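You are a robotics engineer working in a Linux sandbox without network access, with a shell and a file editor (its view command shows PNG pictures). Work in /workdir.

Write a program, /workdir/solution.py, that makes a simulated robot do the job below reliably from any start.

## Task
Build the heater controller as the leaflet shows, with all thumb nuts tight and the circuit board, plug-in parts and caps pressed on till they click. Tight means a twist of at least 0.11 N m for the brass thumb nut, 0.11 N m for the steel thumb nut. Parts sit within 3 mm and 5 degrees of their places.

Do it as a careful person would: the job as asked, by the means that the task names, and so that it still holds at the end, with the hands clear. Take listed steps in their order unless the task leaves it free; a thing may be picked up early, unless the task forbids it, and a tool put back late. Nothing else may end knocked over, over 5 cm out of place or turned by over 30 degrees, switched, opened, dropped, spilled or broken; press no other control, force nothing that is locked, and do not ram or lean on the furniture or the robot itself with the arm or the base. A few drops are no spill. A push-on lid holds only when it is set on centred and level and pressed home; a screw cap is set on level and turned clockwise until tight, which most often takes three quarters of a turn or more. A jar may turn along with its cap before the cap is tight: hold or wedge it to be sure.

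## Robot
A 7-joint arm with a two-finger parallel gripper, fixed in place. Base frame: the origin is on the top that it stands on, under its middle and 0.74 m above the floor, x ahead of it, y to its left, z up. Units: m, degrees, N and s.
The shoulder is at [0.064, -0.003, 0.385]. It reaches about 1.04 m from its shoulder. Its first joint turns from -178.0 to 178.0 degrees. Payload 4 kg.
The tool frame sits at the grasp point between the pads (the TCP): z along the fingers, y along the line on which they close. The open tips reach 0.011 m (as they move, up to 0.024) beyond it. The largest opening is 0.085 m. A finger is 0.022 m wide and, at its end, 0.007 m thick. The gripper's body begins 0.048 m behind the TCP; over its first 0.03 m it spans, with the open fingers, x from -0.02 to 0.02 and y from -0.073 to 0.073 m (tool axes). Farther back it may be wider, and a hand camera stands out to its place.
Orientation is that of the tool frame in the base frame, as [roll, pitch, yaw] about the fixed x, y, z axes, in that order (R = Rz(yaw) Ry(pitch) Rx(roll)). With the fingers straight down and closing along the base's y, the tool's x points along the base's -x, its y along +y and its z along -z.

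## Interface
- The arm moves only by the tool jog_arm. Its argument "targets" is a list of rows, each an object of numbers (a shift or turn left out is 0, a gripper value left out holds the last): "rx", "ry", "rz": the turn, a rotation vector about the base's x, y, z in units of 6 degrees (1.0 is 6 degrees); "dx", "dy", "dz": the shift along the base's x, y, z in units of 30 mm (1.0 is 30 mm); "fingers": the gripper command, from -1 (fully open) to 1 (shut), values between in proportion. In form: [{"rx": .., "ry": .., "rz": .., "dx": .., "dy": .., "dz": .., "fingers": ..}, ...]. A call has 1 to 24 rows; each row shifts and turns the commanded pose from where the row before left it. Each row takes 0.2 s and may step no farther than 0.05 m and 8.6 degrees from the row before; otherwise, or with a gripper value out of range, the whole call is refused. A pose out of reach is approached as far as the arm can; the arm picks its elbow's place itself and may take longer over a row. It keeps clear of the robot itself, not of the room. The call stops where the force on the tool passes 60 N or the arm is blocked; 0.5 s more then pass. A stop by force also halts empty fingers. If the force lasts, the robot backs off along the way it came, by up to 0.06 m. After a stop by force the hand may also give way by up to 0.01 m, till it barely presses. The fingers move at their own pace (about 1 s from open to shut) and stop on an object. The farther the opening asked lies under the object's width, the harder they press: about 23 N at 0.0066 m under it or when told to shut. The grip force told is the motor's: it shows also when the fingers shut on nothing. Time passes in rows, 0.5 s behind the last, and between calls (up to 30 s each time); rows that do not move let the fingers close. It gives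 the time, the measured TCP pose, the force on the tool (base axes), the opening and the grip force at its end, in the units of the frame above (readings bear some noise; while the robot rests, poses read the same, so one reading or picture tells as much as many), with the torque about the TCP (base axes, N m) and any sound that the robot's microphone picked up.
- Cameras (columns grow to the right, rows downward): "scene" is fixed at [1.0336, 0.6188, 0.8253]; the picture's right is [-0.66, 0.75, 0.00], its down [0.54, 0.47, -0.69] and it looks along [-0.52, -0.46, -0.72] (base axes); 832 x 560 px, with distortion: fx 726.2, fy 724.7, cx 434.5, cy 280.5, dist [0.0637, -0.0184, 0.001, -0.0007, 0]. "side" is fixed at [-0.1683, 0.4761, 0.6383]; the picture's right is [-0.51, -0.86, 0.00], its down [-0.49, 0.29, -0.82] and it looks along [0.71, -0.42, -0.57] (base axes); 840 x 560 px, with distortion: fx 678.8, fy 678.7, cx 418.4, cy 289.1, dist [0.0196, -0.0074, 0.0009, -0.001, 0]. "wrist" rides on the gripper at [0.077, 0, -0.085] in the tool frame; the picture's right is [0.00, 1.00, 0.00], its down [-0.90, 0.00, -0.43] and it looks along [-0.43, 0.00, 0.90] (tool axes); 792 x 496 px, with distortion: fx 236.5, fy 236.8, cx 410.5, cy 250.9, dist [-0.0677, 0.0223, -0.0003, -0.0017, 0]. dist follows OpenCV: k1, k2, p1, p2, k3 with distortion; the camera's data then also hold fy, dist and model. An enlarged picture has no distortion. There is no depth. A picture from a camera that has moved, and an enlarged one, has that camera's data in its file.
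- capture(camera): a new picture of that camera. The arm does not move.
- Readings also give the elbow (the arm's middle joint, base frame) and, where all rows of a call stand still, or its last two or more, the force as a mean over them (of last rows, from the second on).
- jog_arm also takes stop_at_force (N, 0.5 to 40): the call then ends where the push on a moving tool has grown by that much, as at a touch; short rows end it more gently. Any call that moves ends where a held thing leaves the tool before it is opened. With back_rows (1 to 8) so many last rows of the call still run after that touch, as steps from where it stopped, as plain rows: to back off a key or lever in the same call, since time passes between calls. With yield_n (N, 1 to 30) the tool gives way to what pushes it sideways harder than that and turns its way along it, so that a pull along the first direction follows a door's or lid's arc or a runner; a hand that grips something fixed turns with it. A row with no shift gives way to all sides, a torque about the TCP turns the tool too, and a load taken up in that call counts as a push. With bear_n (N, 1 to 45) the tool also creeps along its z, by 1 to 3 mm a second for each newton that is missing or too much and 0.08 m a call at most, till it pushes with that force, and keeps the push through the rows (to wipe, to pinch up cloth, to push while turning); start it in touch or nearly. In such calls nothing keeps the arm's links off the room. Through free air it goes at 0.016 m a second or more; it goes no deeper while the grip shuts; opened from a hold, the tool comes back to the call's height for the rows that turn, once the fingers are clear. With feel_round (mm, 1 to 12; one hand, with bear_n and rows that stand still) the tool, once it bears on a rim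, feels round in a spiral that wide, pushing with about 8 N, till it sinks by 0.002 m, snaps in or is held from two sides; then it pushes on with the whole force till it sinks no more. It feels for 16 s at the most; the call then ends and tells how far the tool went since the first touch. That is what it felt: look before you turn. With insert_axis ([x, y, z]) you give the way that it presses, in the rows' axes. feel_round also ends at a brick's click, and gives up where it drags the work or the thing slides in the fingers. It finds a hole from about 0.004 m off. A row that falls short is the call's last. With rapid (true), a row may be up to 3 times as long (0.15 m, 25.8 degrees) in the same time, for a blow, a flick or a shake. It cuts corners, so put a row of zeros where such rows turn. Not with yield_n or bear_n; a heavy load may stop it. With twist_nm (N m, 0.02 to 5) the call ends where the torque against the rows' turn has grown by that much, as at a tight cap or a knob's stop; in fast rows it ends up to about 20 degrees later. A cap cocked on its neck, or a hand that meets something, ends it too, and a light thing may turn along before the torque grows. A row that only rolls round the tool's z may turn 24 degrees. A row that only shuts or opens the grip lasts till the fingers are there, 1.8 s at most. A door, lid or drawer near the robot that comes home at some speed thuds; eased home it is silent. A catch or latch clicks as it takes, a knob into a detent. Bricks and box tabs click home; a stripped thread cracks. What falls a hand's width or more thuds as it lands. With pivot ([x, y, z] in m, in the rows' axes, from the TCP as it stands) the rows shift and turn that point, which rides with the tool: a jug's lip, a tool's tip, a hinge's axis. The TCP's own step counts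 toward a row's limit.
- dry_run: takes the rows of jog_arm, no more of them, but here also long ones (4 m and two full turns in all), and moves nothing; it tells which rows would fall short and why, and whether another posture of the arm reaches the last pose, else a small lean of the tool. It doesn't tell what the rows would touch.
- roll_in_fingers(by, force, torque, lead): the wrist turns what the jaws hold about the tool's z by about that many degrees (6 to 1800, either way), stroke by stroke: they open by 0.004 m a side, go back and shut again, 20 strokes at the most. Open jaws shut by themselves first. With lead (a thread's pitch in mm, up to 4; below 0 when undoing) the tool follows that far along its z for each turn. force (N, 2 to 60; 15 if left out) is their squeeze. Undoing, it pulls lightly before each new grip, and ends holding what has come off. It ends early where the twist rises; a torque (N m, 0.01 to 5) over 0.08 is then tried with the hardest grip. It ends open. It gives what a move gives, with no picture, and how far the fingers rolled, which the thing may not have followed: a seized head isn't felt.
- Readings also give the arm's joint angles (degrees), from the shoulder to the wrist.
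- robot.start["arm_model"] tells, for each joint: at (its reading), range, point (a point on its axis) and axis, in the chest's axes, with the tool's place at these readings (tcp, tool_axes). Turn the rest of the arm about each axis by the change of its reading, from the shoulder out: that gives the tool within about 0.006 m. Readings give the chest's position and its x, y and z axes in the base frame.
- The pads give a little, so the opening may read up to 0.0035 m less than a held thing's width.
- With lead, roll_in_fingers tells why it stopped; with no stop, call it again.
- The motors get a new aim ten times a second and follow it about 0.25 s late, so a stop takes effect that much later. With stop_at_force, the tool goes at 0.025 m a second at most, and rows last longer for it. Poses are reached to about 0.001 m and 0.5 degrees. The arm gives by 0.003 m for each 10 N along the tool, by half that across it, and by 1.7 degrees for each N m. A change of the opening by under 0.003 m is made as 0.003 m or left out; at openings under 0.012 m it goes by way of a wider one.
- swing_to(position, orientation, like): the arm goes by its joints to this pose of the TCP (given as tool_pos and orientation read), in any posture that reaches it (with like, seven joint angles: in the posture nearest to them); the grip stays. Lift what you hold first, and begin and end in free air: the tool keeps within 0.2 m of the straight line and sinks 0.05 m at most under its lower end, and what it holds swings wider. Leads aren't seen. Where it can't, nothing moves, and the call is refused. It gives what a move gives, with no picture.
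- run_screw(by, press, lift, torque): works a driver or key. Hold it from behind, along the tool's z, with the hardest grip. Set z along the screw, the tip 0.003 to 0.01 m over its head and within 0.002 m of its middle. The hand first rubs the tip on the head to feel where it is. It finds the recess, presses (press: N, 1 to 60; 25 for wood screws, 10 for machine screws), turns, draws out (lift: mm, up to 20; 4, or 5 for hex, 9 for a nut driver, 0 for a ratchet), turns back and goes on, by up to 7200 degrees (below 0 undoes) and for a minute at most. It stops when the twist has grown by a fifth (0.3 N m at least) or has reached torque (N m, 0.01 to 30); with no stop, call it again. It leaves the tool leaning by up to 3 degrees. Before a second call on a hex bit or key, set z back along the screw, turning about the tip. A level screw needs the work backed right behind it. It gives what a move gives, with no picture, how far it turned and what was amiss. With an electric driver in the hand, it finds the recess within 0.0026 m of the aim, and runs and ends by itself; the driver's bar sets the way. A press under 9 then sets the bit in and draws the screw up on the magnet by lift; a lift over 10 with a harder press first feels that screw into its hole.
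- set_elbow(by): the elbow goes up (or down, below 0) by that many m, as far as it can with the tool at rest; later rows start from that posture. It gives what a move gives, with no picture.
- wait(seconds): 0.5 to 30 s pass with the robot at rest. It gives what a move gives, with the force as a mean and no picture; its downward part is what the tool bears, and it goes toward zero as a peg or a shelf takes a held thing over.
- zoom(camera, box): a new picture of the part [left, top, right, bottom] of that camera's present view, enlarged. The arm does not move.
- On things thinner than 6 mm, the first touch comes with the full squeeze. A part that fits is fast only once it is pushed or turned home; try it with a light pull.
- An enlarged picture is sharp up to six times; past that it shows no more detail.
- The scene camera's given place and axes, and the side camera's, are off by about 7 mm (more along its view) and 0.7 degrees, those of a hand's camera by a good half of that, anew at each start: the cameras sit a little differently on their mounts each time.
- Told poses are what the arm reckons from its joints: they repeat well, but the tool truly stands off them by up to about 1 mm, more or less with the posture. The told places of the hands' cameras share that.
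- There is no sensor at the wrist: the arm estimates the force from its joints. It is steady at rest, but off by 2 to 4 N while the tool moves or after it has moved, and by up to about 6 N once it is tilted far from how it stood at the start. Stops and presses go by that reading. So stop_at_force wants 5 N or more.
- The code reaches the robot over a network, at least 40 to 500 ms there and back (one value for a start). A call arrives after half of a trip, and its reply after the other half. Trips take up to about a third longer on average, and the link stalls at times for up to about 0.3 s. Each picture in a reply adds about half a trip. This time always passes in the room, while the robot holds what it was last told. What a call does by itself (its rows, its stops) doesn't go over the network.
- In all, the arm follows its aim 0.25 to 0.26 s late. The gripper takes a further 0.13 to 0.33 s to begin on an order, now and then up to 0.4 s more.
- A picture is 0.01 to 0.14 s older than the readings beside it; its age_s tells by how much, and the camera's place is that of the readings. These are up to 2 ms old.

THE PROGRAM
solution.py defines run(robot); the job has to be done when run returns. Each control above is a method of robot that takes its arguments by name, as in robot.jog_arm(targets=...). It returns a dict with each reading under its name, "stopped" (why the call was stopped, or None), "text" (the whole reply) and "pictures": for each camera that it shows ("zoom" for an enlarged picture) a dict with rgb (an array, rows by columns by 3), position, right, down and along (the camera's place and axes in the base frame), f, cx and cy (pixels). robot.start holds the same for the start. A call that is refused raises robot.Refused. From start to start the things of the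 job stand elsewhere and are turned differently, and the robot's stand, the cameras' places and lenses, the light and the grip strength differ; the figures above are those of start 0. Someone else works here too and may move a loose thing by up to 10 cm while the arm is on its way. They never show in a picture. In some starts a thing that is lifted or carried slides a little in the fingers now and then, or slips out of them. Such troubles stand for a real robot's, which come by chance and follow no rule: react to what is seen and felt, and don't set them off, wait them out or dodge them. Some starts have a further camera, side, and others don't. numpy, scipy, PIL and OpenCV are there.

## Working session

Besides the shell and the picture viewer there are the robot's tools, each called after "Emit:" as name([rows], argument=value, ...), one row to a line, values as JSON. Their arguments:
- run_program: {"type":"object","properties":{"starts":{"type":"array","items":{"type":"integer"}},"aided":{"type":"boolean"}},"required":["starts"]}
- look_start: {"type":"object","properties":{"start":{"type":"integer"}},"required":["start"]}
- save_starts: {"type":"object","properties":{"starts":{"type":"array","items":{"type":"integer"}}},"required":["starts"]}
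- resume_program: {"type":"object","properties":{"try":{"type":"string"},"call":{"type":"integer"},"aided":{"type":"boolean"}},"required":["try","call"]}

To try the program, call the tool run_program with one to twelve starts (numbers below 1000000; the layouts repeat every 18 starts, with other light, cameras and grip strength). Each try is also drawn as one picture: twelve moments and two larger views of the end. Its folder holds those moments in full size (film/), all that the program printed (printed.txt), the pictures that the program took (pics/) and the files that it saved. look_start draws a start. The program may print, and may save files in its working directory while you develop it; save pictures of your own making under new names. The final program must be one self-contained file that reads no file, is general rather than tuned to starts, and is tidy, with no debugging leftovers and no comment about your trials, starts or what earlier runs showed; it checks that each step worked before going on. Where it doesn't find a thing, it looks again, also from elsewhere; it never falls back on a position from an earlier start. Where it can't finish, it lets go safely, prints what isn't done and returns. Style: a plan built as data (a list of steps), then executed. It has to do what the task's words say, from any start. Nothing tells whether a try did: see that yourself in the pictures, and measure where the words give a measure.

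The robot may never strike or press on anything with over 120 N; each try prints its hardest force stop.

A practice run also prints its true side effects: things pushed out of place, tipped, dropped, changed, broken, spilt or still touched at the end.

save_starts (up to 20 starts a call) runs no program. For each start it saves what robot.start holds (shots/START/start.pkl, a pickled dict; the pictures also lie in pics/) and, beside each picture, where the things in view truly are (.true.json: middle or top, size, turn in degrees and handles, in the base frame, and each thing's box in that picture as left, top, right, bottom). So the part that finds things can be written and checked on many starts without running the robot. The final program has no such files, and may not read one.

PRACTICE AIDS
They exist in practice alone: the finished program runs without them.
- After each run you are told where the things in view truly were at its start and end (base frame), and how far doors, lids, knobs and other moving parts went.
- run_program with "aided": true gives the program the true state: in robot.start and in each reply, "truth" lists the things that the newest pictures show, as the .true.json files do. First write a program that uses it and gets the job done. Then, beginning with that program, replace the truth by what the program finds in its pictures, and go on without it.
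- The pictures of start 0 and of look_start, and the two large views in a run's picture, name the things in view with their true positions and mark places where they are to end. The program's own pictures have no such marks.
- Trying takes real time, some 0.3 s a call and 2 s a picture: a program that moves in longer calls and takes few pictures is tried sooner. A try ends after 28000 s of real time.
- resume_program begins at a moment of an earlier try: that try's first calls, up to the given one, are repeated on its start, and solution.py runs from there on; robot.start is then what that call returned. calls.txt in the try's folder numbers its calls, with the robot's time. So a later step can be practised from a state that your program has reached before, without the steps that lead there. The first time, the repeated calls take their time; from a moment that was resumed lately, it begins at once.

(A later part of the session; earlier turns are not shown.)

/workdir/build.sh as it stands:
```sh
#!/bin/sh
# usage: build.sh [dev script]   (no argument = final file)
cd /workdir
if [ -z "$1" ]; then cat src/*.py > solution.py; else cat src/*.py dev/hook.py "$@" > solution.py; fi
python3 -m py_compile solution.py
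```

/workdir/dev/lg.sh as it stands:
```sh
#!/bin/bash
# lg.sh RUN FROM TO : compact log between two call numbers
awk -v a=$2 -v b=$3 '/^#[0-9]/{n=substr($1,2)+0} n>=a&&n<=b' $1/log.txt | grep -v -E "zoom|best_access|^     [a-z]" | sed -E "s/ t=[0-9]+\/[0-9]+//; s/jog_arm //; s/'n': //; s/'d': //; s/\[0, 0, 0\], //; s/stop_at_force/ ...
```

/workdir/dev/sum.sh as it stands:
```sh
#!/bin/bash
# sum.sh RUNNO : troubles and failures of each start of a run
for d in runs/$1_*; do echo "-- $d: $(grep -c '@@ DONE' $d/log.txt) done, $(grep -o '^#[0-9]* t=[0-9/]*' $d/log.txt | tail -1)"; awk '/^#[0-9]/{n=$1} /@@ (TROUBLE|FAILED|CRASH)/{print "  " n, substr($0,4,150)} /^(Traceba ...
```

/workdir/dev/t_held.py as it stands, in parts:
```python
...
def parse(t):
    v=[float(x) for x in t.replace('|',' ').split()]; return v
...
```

```bash
cd /workdir
./build.sh dev/x_none.py; python3 -c "import ast;ast.parse(open('solution.py').read())"
```

```text
(no output)
```

Emit:
run_program(starts=[0,1,2,3,4,5,6,11])

```text
start 0: the program ran to its end; ended at 1171 s after 355 calls; force stops 0; side effects: none; picture: runs/013_start0/film.png
truly, at the start (base frame, m): gold heat sink middle [0.882, 0.109, 0.017], turned -100.0 degrees; white relay middle [0.759, 0.179, 0.021], turned 172.0 degrees; silver socket panel middle [0.287, -0.051, 0.036], turned -180.0 degrees; black mains panel middle [0.287, -0.109, 0.036], turned -180.0 degrees; teal vent panel middle [0.307, 0.056, 0.036], turned -180.0 degrees; teal vent panel middle [0.267, 0.003, 0.036], turned -180.0 degrees; black controller lid middle [0.76, -0.045, 0.027], turned -180.0 degrees; brass thumb nut middle [0.398, -0.087, 0.017], turned -86.0 degrees; brass thumb nut middle [0.281, 0.201,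 0.006], turned 33.0 degrees; green circuit board middle [0.322, 0.13, 0.024], turned -180.0 degrees; red fuse middle [0.393, -0.044, 0.018], turned -136.0 degrees; blue timer module middle [0.756, 0.107, 0.018], turned -72.0 degrees; yellow capacitor middle [0.509, 0.099, 0.018], turned -100.0 degrees; purple sensor module middle [0.394, 0.127, 0.018], turned -38.0 degrees; steel thumb nut middle [0.427, 0.17, 0.017], turned 115.0 degrees; steel thumb nut middle [0.352, 0.183, 0.017], turned 116.0 degrees
truly, at the end (base frame, m): gold heat sink middle [0.596, -0.025, 0.024], turned 178.0 degrees; white relay middle [0.595, -0.025, 0.04], turned 178.0 degrees; silver socket panel middle [0.287, -0.049, 0.036], turned 180.0 degrees; black mains panel middle [0.287, -0.111, 0.036], turned 180.0 degrees; teal vent panel middle [0.307, 0.055, 0.036], turned 180.0 degrees; teal vent panel middle [0.267, 0.002, 0.036], turned 180.0 degrees; black controller lid middle [0.76, -0.045, 0.027], turned 180.0 degrees; brass thumb nut middle [0.595, -0.049, 0.056], turned -116.0 degrees; brass thumb nut middle [0.596, -0.001, 0.056], turned 142.0 degrees; green circuit board middle [0.322, 0.13, 0.024], turned 180.0 degrees; red fuse middle [0.393, -0.044, 0.018], turned -136.0 degrees; blue timer module middle [0.756, 0.107, 0.018], turned -72.0 degrees; yellow capacitor middle [0.509, 0.099, 0.018], turned -100.0 degrees; purple sensor module middle [0.394, 0.127, 0.018], turned -39.0 degrees; steel thumb nut middle [0.427, 0.17, 0.017], turned 115.0 degrees; steel thumb nut middle [0.352, 0.183, 0.017], turned 115.0 degrees
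seated 3 troubles 6

start 1: the program ran to its end; ended at 1889 s after 701 calls; force stops 0; side effects: none; picture: runs/013_start1/film.png
truly, at the start (base frame, m): gold heat sink middle [0.883, 0.118, 0.017], turned 99.0 degrees; white relay middle [0.791, 0.113, 0.021], turned -40.0 degrees; silver socket panel middle [0.337, -0.101, 0.036], turned -180.0 degrees; black mains panel middle [0.337, -0.159, 0.036], turned -180.0 degrees; teal vent panel middle [0.357, 0.006, 0.036], turned -180.0 degrees; teal vent panel middle [0.317, -0.047, 0.036], turned -180.0 degrees; black controller lid middle [0.81, -0.095, 0.027], turned -180.0 degrees; brass thumb nut middle [0.333, 0.148, 0.008], turned -154.0 degrees; brass thumb nut middle [0.466, 0.08, 0.017], turned 163.0 degrees; green circuit board middle [0.372, 0.08, 0.024], turned -180.0 degrees; red fuse middle [0.691, 0.008, 0.018], turned 79.0 degrees; blue timer module middle [0.575, 0.125, 0.018], turned -16.0 degrees; yellow capacitor middle [0.732, 0.045, 0.018], turned -161.0 degrees; purple sensor module middle [0.598, 0.047, 0.018], turned 161.0 degrees; steel thumb nut middle [0.52, 0.046, 0.017], turned -178.0 degrees; steel thumb nut middle [0.265, 0.026, 0.017], turned 35.0 degrees
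truly, at the end (base frame, m): gold heat sink middle [0.615, -0.06, 0.024], turned 179.0 degrees; white relay middle [0.615, -0.06, 0.04], turned 179.0 degrees; silver socket panel middle [0.583, 0.034, 0.017], turned -172.0 degrees; black mains panel middle [0.337, -0.161, 0.036], turned 180.0 degrees; teal vent panel middle [0.357, 0.005, 0.036], turned 180.0 degrees; teal vent panel middle [0.317, -0.048, 0.036], turned 180.0 degrees; black controller lid middle [0.81, -0.095, 0.027], turned 180.0 degrees; brass thumb nut middle [0.614, -0.084, 0.056], turned 101.0 degrees; brass thumb nut middle [0.615, -0.036, 0.056], turned 165.0 degrees; green circuit board middle [0.535, -0.079, 0.031], turned 179.0 degrees; red fuse middle [0.566, -0.079, 0.042], turned 179.0 degrees; blue timer module middle [0.545, -0.079, 0.042], turned 0.0 degrees; yellow capacitor middle [0.524, -0.079, 0.042], turned 179.0 degrees; purple sensor module middle [0.503, -0.079, 0.042], turned 180.0 degrees; steel thumb nut middle [0.519, 0.046, 0.018], turned -174.0 degrees; steel thumb nut middle [0.265, 0.026, 0.017], turned 35.0 degrees
seated 9 troubles 7

start 2: the program ran to its end; ended at 1076 s after 335 calls; force stops 0; side effects: none; picture: runs/013_start2/film.png
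truly, at the start (base frame, m): gold heat sink middle [0.861, -0.349, 0.017], turned -64.0 degrees; white relay middle [0.805, -0.244, 0.021], turned -63.0 degrees; silver socket panel middle [0.343, -0.062, 0.036], turned 135.0 degrees; black mains panel middle [0.303, -0.103, 0.036], turned 135.0 degrees; teal vent panel middle [0.433, -0.001, 0.036], turned 135.0 degrees; teal vent panel middle [0.368, -0.01, 0.036], turned 135.0 degrees; black controller lid middle [0.683, -0.392, 0.027], turned 135.0 degrees; brass thumb nut middle [0.458, 0.153, 0.017], turned 99.0 degrees; brass thumb nut middle [0.317, 0.102, 0.006], turned -173.0 degrees; green circuit board middle [0.496, 0.041, 0.024], turned 135.0 degrees; red fuse middle [0.499, -0.044, 0.018], turned -24.0 degrees; blue timer module middle [0.526, -0.023, 0.018], turned 69.0 degrees; yellow capacitor middle [0.766, -0.16, 0.018], turned 7.0 degrees; purple sensor module middle [0.641, 0.001, 0.011], turned 23.0 degrees; steel thumb nut middle [0.244, -0.11, 0.017], turned -97.0 degrees; steel thumb nut middle [0.44, 0.201, 0.008], turned 144.0 degrees
truly, at the end (base frame, m): gold heat sink middle [0.585, -0.253, 0.024], turned -42.0 degrees; white relay middle [0.585, -0.253, 0.04], turned 138.0 degrees; silver socket panel middle [0.345, -0.061, 0.036], turned 135.0 degrees; black mains panel middle [0.301, -0.105, 0.036], turned 135.0 degrees; teal vent panel middle [0.433, -0.001, 0.036], turned 135.0 degrees; teal vent panel middle [0.367, -0.01, 0.036], turned 135.0 degrees; black controller lid middle [0.683, -0.392, 0.027], turned 135.0 degrees; brass thumb nut middle [0.601, -0.234, 0.056], turned -91.0 degrees; brass thumb nut middle [0.569, -0.27, 0.056], turned -83.0 degrees; green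 circuit board middle [0.496, 0.041, 0.024], turned 135.0 degrees; red fuse middle [0.499, -0.044, 0.018], turned -25.0 degrees; blue timer module middle [0.526, -0.024, 0.018], turned 69.0 degrees; yellow capacitor middle [0.766, -0.16, 0.018], turned 7.0 degrees; purple sensor module middle [0.642, 0.002, 0.007], turned 149.0 degrees; steel thumb nut middle [0.244, -0.11, 0.017], turned -97.0 degrees; steel thumb nut middle [0.44, 0.201, 0.008], turned 144.0 degrees
seated 3 troubles 6

start 3: the program ran to its end; ended at 1075 s after 313 calls; force stops 0; side effects: none; picture: runs/013_start3/film.png
truly, at the start (base frame, m): gold heat sink middle [0.865, 0.164, 0.017], turned 61.0 degrees; white relay middle [0.767, 0.177, 0.021], turned -86.0 degrees; silver socket panel middle [0.287, -0.001, 0.036], turned -180.0 degrees; black mains panel middle [0.287, -0.059, 0.036], turned -180.0 degrees; teal vent panel middle [0.307, 0.106, 0.036], turned -180.0 degrees; teal vent panel middle [0.267, 0.053, 0.036], turned -180.0 degrees; black controller lid middle [0.76, 0.005, 0.027], turned -180.0 degrees; brass thumb nut middle [0.4, 0.124, 0.017], turned 37.0 degrees; brass thumb nut middle [0.256, 0.199, 0.017], turned -22.0 degrees; green circuit board middle [0.322, 0.18, 0.024], turned -180.0 degrees; red fuse middle [0.716, 0.231, 0.018], turned 35.0 degrees; blue timer module middle [0.761, 0.234, 0.018], turned 68.0 degrees; yellow capacitor middle [0.202, 0.256, 0.009], turned 113.0 degrees; purple sensor module middle [0.418, 0.254, 0.009], turned 102.0 degrees; steel thumb nut middle [0.264, -0.129, 0.017], turned 123.0 degrees; steel thumb nut middle [0.305, 0.253, 0.008], turned 176.0 degrees
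truly, at the end (base frame, m): gold heat sink middle [0.595, 0.025, 0.024], turned 178.0 degrees; white relay middle [0.595, 0.025, 0.04], turned -2.0 degrees; silver socket panel middle [0.287, 0.001, 0.036], turned 180.0 degrees; black mains panel middle [0.287, -0.061, 0.036], turned 180.0 degrees; teal vent panel middle [0.307, 0.105, 0.036], turned 180.0 degrees; teal vent panel middle [0.267, 0.052, 0.036], turned 180.0 degrees; black controller lid middle [0.76, 0.005, 0.027], turned 180.0 degrees; brass thumb nut middle [0.596, 0.048, 0.056], turned 95.0 degrees; brass thumb nut middle [0.594, 0.0, 0.056], turned 147.0 degrees; green circuit board middle [0.322, 0.18, 0.024], turned 180.0 degrees; red fuse middle [0.716, 0.231, 0.018], turned 35.0 degrees; blue timer module middle [0.761, 0.234, 0.018], turned 68.0 degrees; yellow capacitor middle [0.202, 0.256, 0.009], turned 113.0 degrees; purple sensor module middle [0.418, 0.256, 0.007], turned 108.0 degrees; steel thumb nut middle [0.264, -0.129, 0.017], turned 123.0 degrees; steel thumb nut middle [0.305, 0.253, 0.008], turned 176.0 degrees
seated 3 troubles 6

start 4: the program ran to its end; ended at 1136 s after 307 calls; force stops 0; side effects: cc red is still touched; picture: runs/013_start4/film.png
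truly, at the start (base frame, m): gold heat sink middle [0.848, 0.161, 0.017], turned -13.0 degrees; white relay middle [0.747, 0.165, 0.021], turned -180.0 degrees; silver socket panel middle [0.287, -0.001, 0.036], turned -180.0 degrees; black mains panel middle [0.287, -0.059, 0.036], turned -180.0 degrees; teal vent panel middle [0.307, 0.106, 0.036], turned -180.0 degrees; teal vent panel middle [0.267, 0.053, 0.036], turned -180.0 degrees; black controller lid middle [0.76, 0.005, 0.027], turned -180.0 degrees; brass thumb nut middle [0.145, 0.203, 0.008], turned 97.0 degrees; brass thumb nut middle [0.503, 0.257, 0.008], turned -176.0 degrees; green circuit board middle [0.322, 0.18, 0.024], turned -180.0 degrees; red fuse middle [0.592, 0.151, 0.018], turned 174.0 degrees; blue timer module middle [0.703, 0.142, 0.018], turned 8.0 degrees; yellow capacitor middle [0.719, 0.229, 0.018], turned -25.0 degrees; purple sensor module middle [0.451, 0.177, 0.018], turned -75.0 degrees; steel thumb nut middle [0.511, 0.135, 0.017], turned 137.0 degrees; steel thumb nut middle [0.397, 0.042, 0.017], turned 60.0 degrees
truly, at the end (base frame, m): gold heat sink middle [0.573, 0.039, 0.024], turned 180.0 degrees; white relay middle [0.573, 0.039, 0.04], turned 180.0 degrees; silver socket panel middle [0.287, 0.001, 0.036], turned 180.0 degrees; black mains panel middle [0.287, -0.061, 0.036], turned 180.0 degrees; teal vent panel middle [0.307, 0.106, 0.036], turned 180.0 degrees; teal vent panel middle [0.267, 0.053, 0.036], turned 180.0 degrees; black controller lid middle [0.76, 0.005, 0.027], turned 180.0 degrees; brass thumb nut middle [0.572, 0.063, 0.056], turned -84.0 degrees; brass thumb nut middle [0.572, 0.015, 0.056], turned -3.0 degrees; green circuit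 board middle [0.492, 0.02, 0.031], turned 180.0 degrees; red fuse middle [0.427, 0.41, 0.329], turned -85.0 degrees; blue timer module middle [0.703, 0.142, 0.018], turned 8.0 degrees; yellow capacitor middle [0.719, 0.229, 0.018], turned -25.0 degrees; purple sensor module middle [0.451, 0.177, 0.018], turned -76.0 degrees; steel thumb nut middle [0.511, 0.135, 0.017], turned 137.0 degrees; steel thumb nut middle [0.397, 0.042, 0.017], turned 60.0 degrees
seated 5 troubles 6

start 5: the program ran to its end; ended at 1459 s after 435 calls; force stops 0; side effects: none; picture: runs/013_start5/film.png
truly, at the start (base frame, m): gold heat sink middle [0.864, 0.225, 0.017], turned -81.0 degrees; white relay middle [0.715, 0.224, 0.021], turned -86.0 degrees; silver socket panel middle [0.287, 0.099, 0.036], turned -180.0 degrees; black mains panel middle [0.287, 0.041, 0.036], turned -180.0 degrees; teal vent panel middle [0.307, 0.206, 0.036], turned -180.0 degrees; teal vent panel middle [0.267, 0.153, 0.036], turned -180.0 degrees; black controller lid middle [0.76, 0.105, 0.027], turned -180.0 degrees; brass thumb nut middle [0.175, 0.115, 0.017], turned 116.0 degrees; brass thumb nut middle [0.234, 0.239, 0.017], turned 138.0 degrees; green circuit board middle [0.322, 0.28, 0.024], turned -180.0 degrees; red fuse middle [0.814, 0.276, 0.018], turned 88.0 degrees; blue timer module middle [0.476, 0.306, 0.018], turned -154.0 degrees; yellow capacitor middle [0.259, 0.177, 0.018], turned -18.0 degrees; purple sensor module middle [0.351, 0.138, 0.018], turned 2.0 degrees; steel thumb nut middle [0.525, 0.326, 0.017], turned -116.0 degrees; steel thumb nut middle [0.404, 0.109, 0.017], turned 88.0 degrees
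truly, at the end (base frame, m): gold heat sink middle [0.573, 0.14, 0.024], turned 0.0 degrees; white relay middle [0.573, 0.14, 0.04], turned 180.0 degrees; silver socket panel middle [0.287, 0.101, 0.036], turned 180.0 degrees; black mains panel middle [0.287, 0.039, 0.036], turned 180.0 degrees; teal vent panel middle [0.307, 0.206, 0.036], turned 180.0 degrees; teal vent panel middle [0.267, 0.153, 0.036], turned 180.0 degrees; black controller lid middle [0.76, 0.105, 0.027], turned 180.0 degrees; brass thumb nut middle [0.572, 0.116, 0.056], turned -153.0 degrees; brass thumb nut middle [0.572, 0.164, 0.056], turned 175.0 degrees; green circuit board middle [0.322, 0.28, 0.024], turned 180.0 degrees; red fuse middle [0.814, 0.276, 0.018], turned 89.0 degrees; blue timer module middle [0.476, 0.306, 0.018], turned -154.0 degrees; yellow capacitor middle [0.259, 0.177, 0.018], turned -19.0 degrees; purple sensor module middle [0.351, 0.138, 0.018], turned 2.0 degrees; steel thumb nut middle [0.525, 0.326, 0.017], turned -116.0 degrees; steel thumb nut middle [0.404, 0.109, 0.017], turned 88.0 degrees
seated 4 troubles 7

start 6: the program ran to its end; ended at 278 s after 115 calls; force stops 0; side effects: none; picture: runs/013_start6/film.png
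truly, at the start (base frame, m): gold heat sink middle [0.86, -0.367, 0.017], turned 72.0 degrees; white relay middle [0.819, -0.239, 0.021], turned 111.0 degrees; silver socket panel middle [0.343, -0.062, 0.036], turned 135.0 degrees; black mains panel middle [0.303, -0.103, 0.036], turned 135.0 degrees; teal vent panel middle [0.433, -0.001, 0.036], turned 135.0 degrees; teal vent panel middle [0.368, -0.01, 0.036], turned 135.0 degrees; black controller lid middle [0.683, -0.392, 0.027], turned 135.0 degrees; brass thumb nut middle [0.462, 0.132, 0.017], turned 41.0 degrees; brass thumb nut middle [0.288, 0.069, 0.008], turned -133.0 degrees; green circuit board middle [0.496, 0.041, 0.024], turned 135.0 degrees; red fuse middle [0.726, -0.294, 0.018], turned -23.0 degrees; blue timer module middle [0.597, -0.097, 0.018], turned -144.0 degrees; yellow capacitor middle [0.697, -0.236, 0.018], turned -169.0 degrees; purple sensor module middle [0.771, -0.337, 0.018], turned -171.0 degrees; steel thumb nut middle [0.622, -0.131, 0.017], turned 113.0 degrees; steel thumb nut middle [0.425, -0.066, 0.017], turned 175.0 degrees
truly, at the end (base frame, m): gold heat sink middle [0.575, -0.235, 0.024], turned -45.0 degrees; white relay middle [0.402, 0.116, 0.021], turned -71.0 degrees; silver socket panel middle [0.343, -0.062, 0.036], turned 135.0 degrees; black mains panel middle [0.303, -0.103, 0.036], turned 135.0 degrees; teal vent panel middle [0.433, -0.001, 0.036], turned 135.0 degrees; teal vent panel middle [0.368, -0.01, 0.036], turned 135.0 degrees; black controller lid middle [0.683, -0.392, 0.027], turned 135.0 degrees; brass thumb nut middle [0.462, 0.132, 0.017], turned 41.0 degrees; brass thumb nut middle [0.288, 0.069, 0.008], turned -133.0 degrees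; green circuit board middle [0.496, 0.041, 0.024], turned 135.0 degrees; red fuse middle [0.726, -0.294, 0.018], turned -23.0 degrees; blue timer module middle [0.597, -0.097, 0.018], turned -145.0 degrees; yellow capacitor middle [0.697, -0.236, 0.018], turned -169.0 degrees; purple sensor module middle [0.771, -0.337, 0.018], turned -172.0 degrees; steel thumb nut middle [0.622, -0.131, 0.017], turned 113.0 degrees; steel thumb nut middle [0.425, -0.066, 0.017], turned 175.0 degrees
seated 1 troubles 6

start 11: the program ran to its end; ended at 2668 s after 983 calls; force stops 0; side effects: none; picture: runs/013_start11/film.png
truly, at the start (base frame, m): gold heat sink middle [0.547, -0.188, 0.015], turned -38.0 degrees; white relay middle [0.605, -0.089, 0.021], turned 68.0 degrees; silver socket panel middle [0.399, 0.413, 0.036], turned 90.0 degrees; black mains panel middle [0.341, 0.413, 0.036], turned 90.0 degrees; teal vent panel middle [0.506, 0.393, 0.036], turned 90.0 degrees; teal vent panel middle [0.453, 0.433, 0.036], turned 90.0 degrees; black controller lid middle [0.405, -0.06, 0.027], turned 90.0 degrees; brass thumb nut middle [0.652, 0.261, 0.008], turned -93.0 degrees; brass thumb nut middle [0.476, 0.521, 0.017], turned 17.0 degrees; green circuit board middle [0.58, 0.378, 0.024], turned 90.0 degrees; red fuse middle [0.654, 0.398, 0.009], turned 0.0 degrees; blue timer module middle [0.535, -0.029, 0.018], turned -142.0 degrees; yellow capacitor middle [0.637, 0.106, 0.018], turned 6.0 degrees; purple sensor module middle [0.543, 0.036, 0.018], turned -179.0 degrees; steel thumb nut middle [0.53, 0.247, 0.017], turned -178.0 degrees; steel thumb nut middle [0.282, 0.441, 0.017], turned 143.0 degrees
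truly, at the end (base frame, m): gold heat sink middle [0.436, 0.123, 0.024], turned -93.0 degrees; white relay middle [0.437, 0.123, 0.04], turned 86.0 degrees; silver socket panel middle [0.501, 0.168, 0.043], turned 86.0 degrees; black mains panel middle [0.377, 0.177, 0.043], turned 86.0 degrees; teal vent panel middle [0.445, 0.262, 0.043], turned 176.0 degrees; teal vent panel middle [0.433, 0.082, 0.043], turned 176.0 degrees; black controller lid middle [0.44, 0.173, 0.076], turned 87.0 degrees; brass thumb nut middle [0.412, 0.124, 0.056], turned 102.0 degrees; brass thumb nut middle [0.46, 0.121, 0.056], turned -39.0 degrees; green circuit board middle [0.421, 0.204, 0.031], turned 86.0 degrees; red fuse middle [0.419, 0.172, 0.042], turned -94.0 degrees; blue timer module middle [0.42, 0.193, 0.042], turned 86.0 degrees; yellow capacitor middle [0.422, 0.214, 0.042], turned 86.0 degrees; purple sensor module middle [0.423, 0.235, 0.042], turned 87.0 degrees; steel thumb nut middle [0.376, 0.287, 0.017], turned 46.0 degrees; steel thumb nut middle [0.492, 0.08, 0.076], turned 135.0 degrees
seated 15 troubles 6
```

```bash
cd /workdir; dev/sum.sh 013
```

```text
-- runs/013_start0: 3 done, #355 t=1171/686
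  #217 TROUBLE brass nut the brass nut does not sit right
  #246 TROUBLE brass nut the brass nut is not fast yet
  #273 TROUBLE brass nut the brass nut is not fast yet
  #300 TROUBLE brass nut the brass nut is not fast yet
  #327 TROUBLE brass nut the brass nut is not fast yet
  #353 TROUBLE brass nut the brass nut is not fast yet
  #354 FAILED brass nut [72.31 -39.33 33.21 | 0.45 -0.30 28.35] 279s
-- runs/013_start1: 9 done, #701 t=1888/1000
  #234 TROUBLE red plug the red plug is no longer where it was
  #574 TROUBLE silver panel the chassis has been moved
  #598 TROUBLE silver panel the silver panel does not sit right
  #655 TROUBLE silver panel the silver panel was not gripped
  #670 TROUBLE silver panel the silver panel was not gripped
  #685 TROUBLE silver panel the silver panel was not gripped
  #699 TROUBLE silver panel the silver panel was not gripped
  #700 FAILED silver panel [62.48 -122.71 -5.62 | -11.72 1.18 -0.27] 176s
-- runs/013_start11: 15 done, #983 t=2668/1448
  #813 TROUBLE steel nut the steel nut does not sit right
  #921 TROUBLE steel nut the steel nut does not sit right
  #942 TROUBLE steel nut the steel nut is no longer where it was
  #955 TROUBLE steel nut the steel nut is no longer where it was
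  #968 TROUBLE steel nut the steel nut is no longer where it was
  #981 TROUBLE steel nut the steel nut is no longer where it was
  #982 FAILED steel nut [-108.18 -63.81 -6.24 | -0.47 1.48 -166.83] 243s
-- runs/013_start2: 3 done, #335 t=1076/652
  #201 TROUBLE brass nut the brass nut does not sit right
  #228 TROUBLE brass nut the brass nut is not fast yet
  #255 TROUBLE brass nut the brass nut is not fast yet
  #281 TROUBLE brass nut the brass nut is not fast yet
  #307 TROUBLE brass nut the brass nut is not fast yet
  #333 TROUBLE brass nut the brass nut is not fast yet
  #334 FAILED brass nut [71.90 -28.71 33.20 | -0.10 0.44 93.19] 284s
-- runs/013_start3: 3 done, #313 t=1075/639
  #175 TROUBLE brass nut the brass nut does not sit right
  #204 TROUBLE brass nut the brass nut is not fast yet
  #231 TROUBLE brass nut the brass nut is not fast yet
  #258 TROUBLE brass nut the brass nut is not fast yet
  #285 TROUBLE brass nut the brass nut is not fast yet
  #311 TROUBLE brass nut the brass nut is not fast yet
  #312 FAILED brass nut [72.47 -39.86 32.83 | 0.53 0.24 -151.93] 264s
-- runs/013_start4: 5 done, #307 t=1136/669
  #294 TROUBLE red plug swing_to was refused: it found no way there; nothing moved
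  #296 TROUBLE red plug swing_to was refused: it found no way there; nothing moved
  #298 TROUBLE red plug swing_to was refused: it found no way there; nothing moved
  #300 TROUBLE red plug swing_to was refused: it found no way there; nothing moved
  #302 TROUBLE red plug swing_to was refused: it found no way there; nothing moved
  #304 TROUBLE red plug swing_to was refused: it found no way there; nothing moved
  #305 FAILED red plug [3.88 -0.13 38.48 | -179.82 -52.54 179.89] 45s
-- runs/013_start5: 4 done, #435 t=1459/761
  #112 TROUBLE brass nut swing_to was refused: it found no way there; nothing moved
  #238 TROUBLE circuit board swing_to was refused: it found no way there; nothing moved
  #277 TROUBLE circuit board swing_to was refused: it found no way there; nothing moved
  #316 TROUBLE circuit board swing_to was refused: it found no way there; nothing moved
  #355 TROUBLE circuit board swing_to was refused: it found no way there; nothing moved
  #394 TROUBLE circuit board swing_to was refused: it found no way there; nothing moved
  #433 TROUBLE circuit board swing_to was refused: it found no way there; nothing moved
  #434 FAILED circuit board None 166s
-- runs/013_start6: 1 done, #115 t=278/248
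  #96 TROUBLE relay swing_to was refused: it found no way there; nothing moved
  #98 TROUBLE relay swing_to was refused: it found no way there; nothing moved
  #100 TROUBLE relay swing_to was refused: it found no way there; nothing moved
  #102 TROUBLE relay swing_to was refused: it found no way there; nothing moved
  #104 TROUBLE relay swing_to was refused: it found no way there; nothing moved
  #106 TROUBLE relay swing_to was refused: it found no way there; nothing moved
  #107 FAILED relay [4.98 -0.01 29.37 | -159.85 -0.07 89.98] 22s
```

```bash
cd /workdir; dev/lg.sh runs/013_start3 118 206 200 | grep -v -E "swing_to|fit\[(inspect|take)" | sed -E "s/roll_in_fingers \{by: 900, force/roll {f/; s/torque: //; s/lead: 0.8//" | cut -c1-230
```

```text
#118 {saf: 8, 17, [-0.4, -0.27, -2.6]} -> [51.4 25.2 60.7] F=[0.2, 1.7, -0.1] w=26.7
#119 roll {f: 15, 0.14, } -> [50.2 24.6 58.5] F=[-0.5, 1.0, 0.4] w=26.7  {fingers rolled: 820.0, strokes: 6} M=[-0.1, -0.28, 0.07]
#120 {saf: 8, 17, [0.0, -0.07, 3.0]} -> [50.5 24.1 62.3] F=[0.1, 0.7, -0.3] w=26.7
#121 roll {f: 15, 0.14, } -> [50.8 24.1 61.4] F=[1.2, 0.1, 0.7] w=26.7 the twist at the wrist rose to the torque asked for {fingers rolled: 539.0, strokes: 6} 
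#122 {saf: 8, 6, [-0.6, 0.43, 0.1]} -> [50.0 24.6 61.4] F=[0.9, 0.2, 0.0] w=26.7
#123 roll {f: 25, 0.2, } -> [50.4 25.0 61.0] F=[1.0, 1.4, 0.7] w=26.7 the twist at the wrist rose to the torque asked for {fingers rolled: 12.0, strokes: 2} M=
#124 {1, w: 30.0} -> [50.4 25.0 61.0] F=[1.1, 1.3, 0.8] w=29.5
#125 {4, [0.11, 0.95, 44.99]} -> [50.8 25.9 106.2] F=[0.3, 0.9, -0.8] w=29.5
   fit[follow_chassis] body 0.79 moved [0.02 0.08 0.08 | 0.00 0.00 0.25] at [0.16 0.01 0.44 | -0.02 0.01 0.23]
== check brass nut 3s True 0.84 [49.98 23.83 32.41 | 0.26 0.10 90.10]
@@ DONE brass nut [50.05 24.06 32.82 | 0.27 0.12 90.33] 147s
#### STATE 128 begin brass nut
#129 {1, w: 85.0} -> [61.9 32.1 115.3] F=[0.3, 0.2, 0.0] w=84.9
== inspect brass nut 4s True [-264.86 159.70 -5.82 | -0.76 -0.01 5.96] lean 1
== best_grasp brass nut 2s cost 24.8 tilt 0 w 18.0 open 30.0 gcost 7.5 [-0.00 -0.00 28.21 | 180.00 0.00 150.00]
#134 {1, w: 30.0} -> [-283.1 187.7 70.8] F=[0.6, 0.2, -0.2] w=30.1
#139 {3, [0.17, -0.09, -23.0]} -> [-264.9 161.0 44.3] F=[0.1, 1.4, 1.8] w=30.1
#140 {saf: 12, 5, [0.04, -0.33, -22.0]} -> [-264.1 160.5 22.0] F=[-0.1, 0.5, 1.3] w=30.1
#141 {1, w: 0.0} -> [-264.1 160.4 22.3] F=[0.4, 0.2, 2.1] w=18.0
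== take brass nut 4s
#142 {saf: 9, 19, [0.0, 0.0, 91.0]} -> [-264.5 160.4 113.3] F=[0.5, 0.7, -1.1] w=18.0
== see_held brass nut 1s 0.79 [0.67 -0.03 28.14 | -179.93 0.17 150.00]
#147 {2, [0.0, 0.0, -20.0]} -> [49.2 -24.1 91.5] F=[0.2, 1.1, 1.1] w=18.0
== see_held brass nut 1s 0.76 [0.67 0.07 28.17 | -179.87 0.06 150.00]
   fit[follow_chassis] body 0.94 moved [-0.04 -0.25 -0.02 | -0.00 0.00 -0.11] at [0.12 -0.23 0.41 | -0.03 0.01 0.11]
#150 {3, [-0.02, -0.24, -19.53]} -> [49.4 -24.1 72.5] F=[1.4, 0.5, 1.2] w=18.0
== see_held brass nut 1s 0.79 [0.64 0.10 28.18 | -179.95 0.19 150.00]
== align brass nut 4s seat [50.20 -23.83 32.57 | 0.02 -0.03 -149.90] tool_z_at_seat 60.8
#153 {saf: 7, 4, [0.0, 0.0, -15.2]} -> [49.6 -24.1 66.1] F=[1.2, 0.3, 1.1] w=18.0 stopped in row 4: TOUCH
#154 roll {f: 15, 0.14, } -> [50.7 -24.3 64.9] F=[0.2, 0.2, 0.9] w=27.6  {fingers rolled: 900.0, strokes: 6} M=[0.1, 0.13, 0.12]
#155 {saf: 8, 24, [-1.22, 0.49, -3.14]} -> [50.3 -23.4 64.2] F=[1.0, 1.0, 0.3] w=27.6  {out of reach, approached as far as the arm can: row 7 (row 7: joint 7 at its end (1 is at the shoulder); short b
#156 roll {f: 15, 0.14, } -> [49.2 -21.6 63.6] F=[0.0, 1.3, 0.2] w=0.0 the grip shut on nothing {fingers rolled: 0.0, strokes: 0} M=[0.05, -0.05, 0.1]
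#157 {saf: 8, 9, [0.28, -2.21, -1.84]} -> [46.0 -23.1 62.2] F=[-6.5, 2.0, 3.0] w=0.0
#158 roll {f: 15, 0.14, } -> [45.8 -22.8 62.8] F=[0.0, 0.5, 0.6] w=0.0 the jaws are shut, and hold nothing {fingers rolled: 0.0, strokes: 0} M=[0.09, -0.14, 0.
#159 {saf: 8, 2, [3.68, -1.01, -1.04]} -> [46.2 -22.5 62.4] F=[-0.3, 0.3, 0.7] w=0.0 stopped in row 2: TOUCH
#160 roll {f: 15, 0.14, } -> [46.1 -22.6 62.4] F=[-0.8, 0.6, 0.5] w=0.0 the jaws are shut, and hold nothing {fingers rolled: 0.0, strokes: 0} M=[0.19, -0.03, 0
#161 {saf: 8, 2, [3.38, -1.21, -0.64]} -> [46.4 -22.0 62.7] F=[-1.0, 0.1, 1.0] w=0.0 stopped in row 2: TOUCH
#162 roll {f: 15, 0.14, } -> [46.4 -22.0 62.7] F=[-0.5, -0.1, 1.1] w=0.0 the jaws are shut, and hold nothing {fingers rolled: 0.0, strokes: 0} M=[0.11, 0.06, 0
#163 {saf: 8, 2, [3.08, -1.81, -0.94]} -> [46.7 -22.2 62.8] F=[-6.1, 2.2, 4.4] w=0.0
#164 roll {f: 15, 0.14, } -> [46.3 -23.2 63.5] F=[-0.8, 0.5, -0.6] w=0.0 the jaws are shut, and hold nothing {fingers rolled: 0.0, strokes: 0} M=[0.11, 0.03, 0
#165 {saf: 8, 2, [3.18, -0.61, -1.74]} -> [46.4 -23.4 63.8] F=[-1.1, 0.2, 0.6] w=0.0 stopped in row 2: TOUCH
#166 roll {f: 15, 0.14, } -> [46.2 -23.3 63.7] F=[0.0, -0.2, -0.4] w=0.0 the jaws are shut, and hold nothing {fingers rolled: 0.0, strokes: 0} M=[0.15, -0.03, 
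#167 {saf: 8, 2, [3.28, -0.51, -1.94]} -> [46.5 -22.9 63.5] F=[-0.9, 0.1, 0.1] w=0.0 stopped in row 2: TOUCH
#168 {1, w: 30.0} -> [45.2 -20.1 62.6] F=[-2.5, 3.6, -0.4] w=30.4
#169 {4, [-0.0, 0.08, 45.0]} -> [46.1 -23.8 108.8] F=[1.6, 1.3, -1.6] w=30.1
   fit[follow_chassis] body 0.12 moved [1.16 0.32 0.01 | -0.00 -0.00 0.10] at [1.29 0.08 0.43 | -0.03 0.01 0.22]
#175 capture
   fit[follow_chassis] body 0.73 moved [0.40 0.73 -0.04 | 0.00 -0.00 0.29] at [12.48 -13.54 0.37 | -0.03 0.01 -4.09]
== check brass nut 8s False 0.89 [49.95 -23.93 35.32 | 0.36 0.14 -149.87]
@@ PRINT Trouble: the brass nut does not sit right.
@@ TROUBLE brass nut the brass nut does not sit right
#176 {2, [0.0, 0.0, 30.0]} -> [41.0 -34.6 145.6] F=[0.4, 0.3, 0.4] w=30.1
#177 {1, w: 30.0} -> [40.6 -34.3 145.7] F=[0.7, 0.2, 0.1] w=30.1
#180 {3, [-0.0, -0.34, -22.98]} -> [59.4 -40.7 85.4] F=[1.7, 0.5, 0.5] w=30.1
#181 {saf: 12, 5, [0.14, -0.08, -22.0]} -> [59.8 -40.6 63.4] F=[0.7, 0.6, 0.8] w=30.1
#182 {1, w: 0.0} -> [59.9 -40.7 63.5] F=[0.7, 0.3, 1.3] w=17.7
== take brass nut 4s
#183 roll {f: 15, 0.14, } -> [60.8 -40.5 61.2] F=[0.3, -0.3, 1.7] w=26.7  {fingers rolled: 900.0, strokes: 6} M=[0.13, 0.08, -0.02]
#184 {saf: 8, 24, [-11.32, 16.69, 0.56]} -> [57.7 -35.9 61.2] F=[0.2, 0.1, 1.0] w=26.7  {out of reach, approached as far as the arm can: row 7 (row 7: joint 7 at its end (1 is at the shoulder); short 
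#185 roll {f: 15, 0.14, } -> [55.8 -35.2 58.3] F=[0.4, 1.3, 0.8] w=0.0 the grip shut on nothing {fingers rolled: 0.0, strokes: 0} M=[-0.05, 0.05, -0.03]
#186 {saf: 8, 9, [-6.32, 11.39, 3.46]} -> [49.8 -23.4 62.0] F=[1.5, 0.2, 0.3] w=0.0
#187 roll {f: 15, 0.14, } -> [49.5 -23.4 61.5] F=[1.5, 0.3, 0.3] w=0.0 the jaws are shut, and hold nothing {fingers rolled: 0.0, strokes: 0} M=[0.0, 0.25, -0.0
#188 {saf: 8, 1, [-0.02, -0.41, 0.26]} -> [49.4 -24.4 62.5] F=[1.5, 0.8, -0.2] w=0.0
#189 roll {f: 15, 0.14, } -> [49.4 -24.3 62.4] F=[1.4, 0.5, -0.3] w=0.0 the jaws are shut, and hold nothing {fingers rolled: 0.0, strokes: 0} M=[-0.04, 0.28, -
#190 {saf: 8, 1, [0.08, 0.49, -0.64]} -> [49.5 -23.2 61.4] F=[1.2, 0.6, 0.3] w=0.0
#191 roll {f: 15, 0.14, } -> [49.5 -23.4 61.5] F=[1.2, 0.5, 0.4] w=0.0 the jaws are shut, and hold nothing {fingers rolled: 0.0, strokes: 0} M=[-0.03, 0.17, -0
#192 {saf: 8, 1, [-0.02, -0.41, 0.26]} -> [49.5 -23.3 61.5] F=[1.1, 0.8, 0.1] w=0.0
#193 roll {f: 15, 0.14, } -> [49.5 -23.3 61.5] F=[1.0, 0.5, 0.2] w=0.0 the jaws are shut, and hold nothing {fingers rolled: 0.0, strokes: 0} M=[-0.04, 0.14, -0
#194 {saf: 8, 1, [-0.02, -0.51, 0.26]} -> [49.5 -24.1 61.8] F=[1.8, 1.3, 0.5] w=0.0
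#195 roll {f: 15, 0.14, } -> [49.6 -24.1 61.8] F=[1.7, 0.9, 0.4] w=0.0 the jaws are shut, and hold nothing {fingers rolled: 0.0, strokes: 0} M=[0.0, 0.25, -0.0
#196 {saf: 8, 1, [-0.12, 0.29, -0.04]} -> [49.5 -24.2 61.6] F=[1.6, 1.5, 0.3] w=0.0
#197 {1, w: 30.0} -> [49.5 -24.2 61.8] F=[1.7, 0.7, 0.5] w=30.1
#198 {4, [-0.1, -0.05, 45.0]} -> [49.2 -24.0 106.7] F=[0.8, 1.2, -0.6] w=30.1
   fit[follow_chassis] body 0.10 moved [0.48 -0.07 0.01 | -0.00 -0.00 -0.00] at [12.97 -13.61 0.38 | -0.03 0.01 -4.09]
#204 capture
   fit[follow_chassis] body 0.78 moved [-1.23 -0.72 -0.05 | -0.00 -0.00 -0.34] at [21.22 -22.28 0.31 | -0.03 0.01 -5.93]
== check brass nut 8s True 0.85 [50.08 -23.68 33.16 | -0.08 0.14 -149.96]
@@ PRINT Trouble: the brass nut is not fast yet.
@@ TROUBLE brass nut the brass nut is not fast yet
#205 {2, [0.0, 0.0, 30.0]} -> [40.3 -34.4 145.8] F=[0.9, 0.5, -0.5] w=30.1
#206 {1, w: 30.0} -> [40.5 -34.5 145.9] F=[1.0, 0.5, -0.6] w=30.1
```

```bash
cd /workdir; for a in "4 286 294" "5 106 113" "5 234 239" "6 86 96"; do set -- $a; echo "--- $1"; awk -v a=$2 -v b=$3 '/^#[0-9]/{n=substr($1,2)+0} n>=a&&n<=b' runs/013_start$1/log.txt | grep -v -E "zoom|fit\[" | sed -E 's/([0-9]\.[0-9]{3})[0-9]+/\1/g' | cut -c1-260; done; dev/lg.sh runs/013_start1 556 600 170
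```

```text
--- 4
#286 t=1107/657 swing_to {'err': 0.8} -> [-167.5 179.4 53.7] F=[-0.2, -0.8, -2.1] w=29.6 g=0.0  
#288 t=1108/658 jog_arm {'n': 3, 'd': [13.95, -8.55, -15.95]} -> [-153.4 171.1 37.4] F=[-0.8, -1.6, -1.9] w=29.6 g=0.1  
#289 t=1110/658 jog_arm {'stop_at_force': 12, 'n': 5, 'd': [13.65, -7.84, -15.37]} -> [-139.8 162.4 21.6] F=[-1.1, -1.7, -1.3] w=29.6 g=0.0  
#290 t=1112/659 jog_arm {'n': 1, 'd': [0, 0, 0], 'w': 0.0} -> [-140.0 162.9 21.8] F=[-1.1, -1.8, -0.9] w=18.0 g=39.8  
== take red plug 5s 
#291 t=1116/660 jog_arm {'stop_at_force': 9, 'n': 19, 'd': [0.0, 0.0, 91.15]} -> [-139.6 162.4 113.0] F=[-0.7, -1.3, -2.5] w=18.0 g=39.5  
== see_held red plug 1s 0.85 [3.88 -0.13 38.48 | -179.82 -52.54 179.89]
#293 t=1121/662 swing_to {'err': 0.9} -> [-108.0 363.5 105.3] F=[0.4, -1.6, -2.2] w=18.0 g=39.4  
#294 swing_to REFUSED it found no way there; nothing moved {'position': [0.397, 0.465, 0.098], 'orientation': [-164.667, 13.298, -67.958], 'like': [59.859, 48.909, 11.825, 102.415, -53.255, 14.761, -73.127]}
== set_down red plug RAISED Trouble swing_to was refused: it found no way there; nothing moved
@@ PRINT Trouble: swing_to was refused: it found no way there; nothing moved.
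@@ TROUBLE red plug swing_to was refused: it found no way there; nothing moved
--- 5
#106 t=298/250 jog_arm {'n': 3, 'd': [-0.09, 0.1, -22.99]} -> [-287.9 98.1 43.6] F=[1.5, 1.4, 0.9] w=29.9 g=0.0  
#107 t=300/251 jog_arm {'stop_at_force': 12, 'n': 5, 'd': [-0.05, -0.04, -22.0]} -> [-288.0 98.3 21.8] F=[-0.9, -0.8, 2.8] w=29.9 g=0.0  
#108 t=302/251 jog_arm {'n': 1, 'd': [0, 0, 0], 'w': 0.0} -> [-288.0 98.4 22.1] F=[-0.8, -0.8, 2.9] w=16.9 g=23.6  
== take brass nut 6s 
#109 t=306/254 jog_arm {'stop_at_force': 9, 'n': 19, 'd': [0.0, 0.0, 91.11]} -> [-288.0 98.6 113.5] F=[0.2, 0.5, -3.1] w=16.9 g=23.8  
== see_held brass nut 1s 0.75 [0.21 -0.04 28.06 | 179.90 0.39 165.00]
#111 t=311/257 swing_to {'err': 4.2} -> [-38.2 152.0 135.9] F=[-1.0, 0.3, -2.0] w=16.9 g=23.7  
#112 swing_to REFUSED it found no way there; nothing moved {'position': [0.598, 0.181, 0.153], 'orientation': [-171.208, -27.580, -41.499], 'like': [39.166, 44.518, 12.886, 102.412, 41.676, 21.455, -108.083]}
@@ PRINT Trouble: swing_to was refused: it found no way there; nothing moved.
@@ TROUBLE brass nut swing_to was refused: it found no way there; nothing moved
#113 t=314/258 jog_arm {'stop_at_force': 9, 'n': 5, 'd': [0.0, 0.0, 25.0]} -> [-38.3 152.0 160.5] F=[1.5, 0.2, -2.4] w=16.9 g=23.9  
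--- 5
#234 t=1023/623 swing_to {'err': 5.3} -> [-263.1 -93.8 229.7] F=[3.2, -0.1, -0.2] w=85.3 g=0.0  
#236 t=1027/625 swing_to {'err': 3.0} -> [-223.5 -89.0 328.8] F=[-0.7, -1.5, -3.4] w=85.3 g=0.0  
#237 t=1029/625 swing_to {'err': 1.4} -> [-211.3 -182.2 327.3] F=[1.6, 1.2, -0.8] w=85.3 g=0.0  
#238 swing_to REFUSED it found no way there; nothing moved {'position': [0.287, -0.137, 0.342], 'orientation': [167.380, 10.798, 108.101], 'like': [-37.947, -12.796, -1.582, 132.517, -6.363, 44.400, 149.583]}
@@ PRINT Trouble: swing_to was refused: it found no way there; nothing moved.
@@ TROUBLE circuit board swing_to was refused: it found no way there; nothing moved
#239 t=1031/626 jog_arm {'n': 2, 'd': [0.0, 0.0, 30.0]} -> [-211.5 -182.0 357.7] F=[0.5, 1.3, -2.3] w=85.3 g=0.1  
--- 6
#86 t=230/225 swing_to {'err': 1.9} -> [220.1 163.9 97.6] F=[1.6, 1.9, 0.3] w=85.1 g=0.1  
== inspect relay 9s True [225.47 170.28 -6.69 | -0.22 -0.23 155.60] lean 0
== best_grasp relay 0s cost 26.7 tilt 20 w 42.8 open 54.8 gcost 10.3 [-0.00 5.46 29.00 | 180.00 20.00 90.00]
#88 t=232/229 jog_arm {'n': 1, 'd': [0, 0, 0], 'w': 54.8} -> [220.0 164.2 97.7] F=[1.5, 1.9, 0.4] w=55.2 g=0.0  
#89 t=239/230 swing_to {'err': 3.4} -> [217.3 150.9 64.8] F=[0.9, 1.6, -0.8] w=55.2 g=0.0  
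#91 t=241/232 jog_arm {'n': 3, 'd': [7.1, 2.84, -21.43]} -> [219.8 158.3 43.0] F=[2.2, 2.6, 0.2] w=55.2 g=0.0  
#92 t=242/232 jog_arm {'stop_at_force': 12, 'n': 5, 'd': [7.11, 2.74, -20.64]} -> [223.2 165.1 22.0] F=[1.3, 2.0, -0.9] w=55.2 g=0.0  
#93 t=244/233 jog_arm {'n': 1, 'd': [0, 0, 0], 'w': 0.0} -> [223.3 164.9 22.6] F=[2.0, 1.7, -1.6] w=42.9 g=39.3  
== take relay 5s 
#94 t=249/235 jog_arm {'stop_at_force': 9, 'n': 19, 'd': [0.0, 0.0, 91.67]} -> [223.8 164.8 114.5] F=[1.4, 2.3, -1.5] w=42.9 g=39.1  
== see_held relay 1s 0.83 [4.98 -0.01 29.37 | -159.85 -0.07 89.98]
#96 swing_to REFUSED it found no way there; nothing moved {'position': [0.725, -0.239, 0.208], 'orientation': [-175.188, -7.638, -59.754], 'like': [-18.557, 58.411, 2.161, 48.406, -0.675, 64.258, -39.671]}
@@ PRINT Trouble: swing_to was refused: it found no way there; nothing moved.
@@ TROUBLE relay swing_to was refused: it found no way there; nothing moved
#556 capture
   fit[follow_chassis] body 0.27 moved [-1.89 -1.38 0.01 | 0.00 -0.00 0.32] at [-23.82 -5.23 0.53 | 0.00 0.03 1.69]
#557 {2, [-0.8, -0.01, -12.27]} -> [-2.8 60.4 103.0] F=[-1.0, 0.0, -11.4] w=3.1
== see_held silver panel 1s 0.69 [9.08 0.04 43.57 | 179.87 9.53 -0.14]
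#560 {2, [-0.83, -0.62, -5.21]} -> [-4.4 59.3 99.0] F=[-1.1, 1.4, -8.9] w=3.1
== see_held silver panel 1s 0.76 [9.49 0.04 48.00 | 179.88 9.66 -0.04]
#563 {1, [0.09, 1.12, 3.52]} -> [-3.5 59.0 100.9] F=[1.0, -1.3, -12.9] w=3.1
== see_held silver panel 1s 0.73 [9.69 0.04 49.23 | 179.86 9.58 -0.01]
#566 {1, [0.09, -0.58, 2.54]} -> [-4.0 60.3 103.8] F=[-1.0, 0.9, -12.5] w=3.1
== see_held silver panel 1s 0.70 [9.56 0.04 49.23 | 179.85 9.63 -0.04]
== align silver panel 20s seat [-2.19 59.29 0.40 | -0.00 0.04 -0.17] tool_z_at_seat 50.5
#569 {saf: 7, 15, [0.0, 0.0, -56.41]} -> [-2.0 59.7 103.6] F=[-0.1, 0.1, -1.6] w=2.8 stopped in row 4: TOUCH
#570 {bear_n: 12, feel_round: 2, insert_axis: [0, 0, -1], 4, [0, 0, 0]} -> [-2.3 59.4 178.8] F=[-0.2, -0.5, -1.5] w=2.8  {the tool went since the first touch: [-0.0001, -
#571 {15, [-0.94, -0.13, -72.83]} -> [-4.6 59.4 105.2] F=[0.8, -0.6, -0.2] w=2.8
== see_held silver panel 1s 0.72 [10.73 0.02 49.24 | 179.78 10.55 -0.06]
   fit[follow_chassis] body 0.27 moved [-0.69 0.45 -0.04 | -0.00 -0.00 -0.45] at [-0.64 0.67 0.47 | 0.00 0.03 -0.59]
#574 capture
   fit[follow_chassis] body 0.62 moved [0.67 0.79 -0.06 | -0.00 0.00 -0.64] at [-7.28 0.99 0.45 | -0.00 0.03 -0.78]
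== align silver panel RAISED Trouble the chassis has been moved
@@ PRINT Trouble: the chassis has been moved.
@@ TROUBLE silver panel the chassis has been moved
#575 {saf: 9, 7, [0.0, 0.0, 31.23]} -> [-4.5 59.0 137.7] F=[-0.3, -1.0, -1.5] w=2.8
#576 swing_to {err: 0.3} -> [-8.2 60.8 143.1] F=[0.1, -2.1, -1.5] w=2.8
#577 {2, [0.0, 0.0, -20.0]} -> [-7.7 61.3 122.9] F=[0.4, -1.0, -0.4] w=2.8
== see_held silver panel 1s 0.75 [9.93 0.02 48.69 | 179.77 9.80 -0.03]
   fit[follow_chassis] body 0.72 moved [0.14 -0.19 -0.01 | -0.00 0.00 0.02] at [-7.15 0.80 0.44 | -0.01 0.03 -0.75]
#580 {3, [0.14, -0.2, -20.26]} -> [-8.2 60.8 102.4] F=[0.1, 0.3, -2.2] w=2.8
== see_held silver panel 1s 0.72 [0.79 0.04 62.72 | 179.88 -9.96 0.03]
#583 {5, [-10.75, 0.26, 12.42]} -> [-18.6 61.0 115.8] F=[1.4, -0.8, -0.1] w=2.8
== see_held silver panel 1s 0.70 [-2.27 0.06 70.10 | 179.97 -11.20 0.05]
#586 {2, [0.16, -0.3, 6.83]} -> [-19.5 60.8 121.8] F=[0.5, -1.7, -0.8] w=2.8
== see_held silver panel 1s 0.72 [-10.98 0.04 78.83 | 179.92 -19.14 -0.16]
#589 {3, [-3.39, -0.09, 8.87]} -> [-21.8 60.9 131.0] F=[-0.2, -0.9, -0.9] w=2.8
== see_held silver panel 1s 0.72 [-10.89 0.04 78.83 | 179.93 -19.45 -0.11]
== align silver panel 14s seat [-6.77 60.49 0.33 | -0.02 0.04 -0.79] tool_z_at_seat 78.3
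#592 {saf: 7, 14, [0.0, 0.0, -55.48]} -> [-20.0 60.9 109.4] F=[3.6, -0.9, 0.0] w=2.8 stopped in row 8: TOUCH
#593 {saf: 12, 10, [0.0, 0.0, -36.16]} -> [-13.5 60.4 93.9] F=[0.4, -1.1, -1.3] w=2.8 stopped in row 9: TOUCH
#594 {1, w: 12.5} -> [-13.5 60.4 94.0] F=[0.1, -1.1, -0.6] w=12.9
#595 {4, [-15.17, 0.29, 42.37]} -> [-28.5 61.0 136.3] F=[0.6, -0.3, -1.1] w=12.9
#597 swing_to {err: 1.6} -> [-37.2 114.5 136.4] F=[0.4, -0.2, -1.0] w=12.9
   fit[follow_chassis] body 0.77 moved [-1.12 -0.12 -0.02 | 0.01 -0.01 0.19] at [-8.26 0.68 0.42 | 0.00 0.02 -0.56]
== check silver panel 3s False 0.33 [-0.67 61.48 26.85 | 0.58 -1.23 0.81]
@@ PRINT Trouble: the silver panel does not sit right.
@@ TROUBLE silver panel the silver panel does not sit right
#599 {2, [0.0, 0.0, 30.0]} -> [-37.6 114.3 167.0] F=[0.4, -0.6, -0.4] w=12.9
#600 {1, w: 85.0} -> [-37.5 114.3 166.6] F=[0.4, -0.6, -0.3] w=85.1
```

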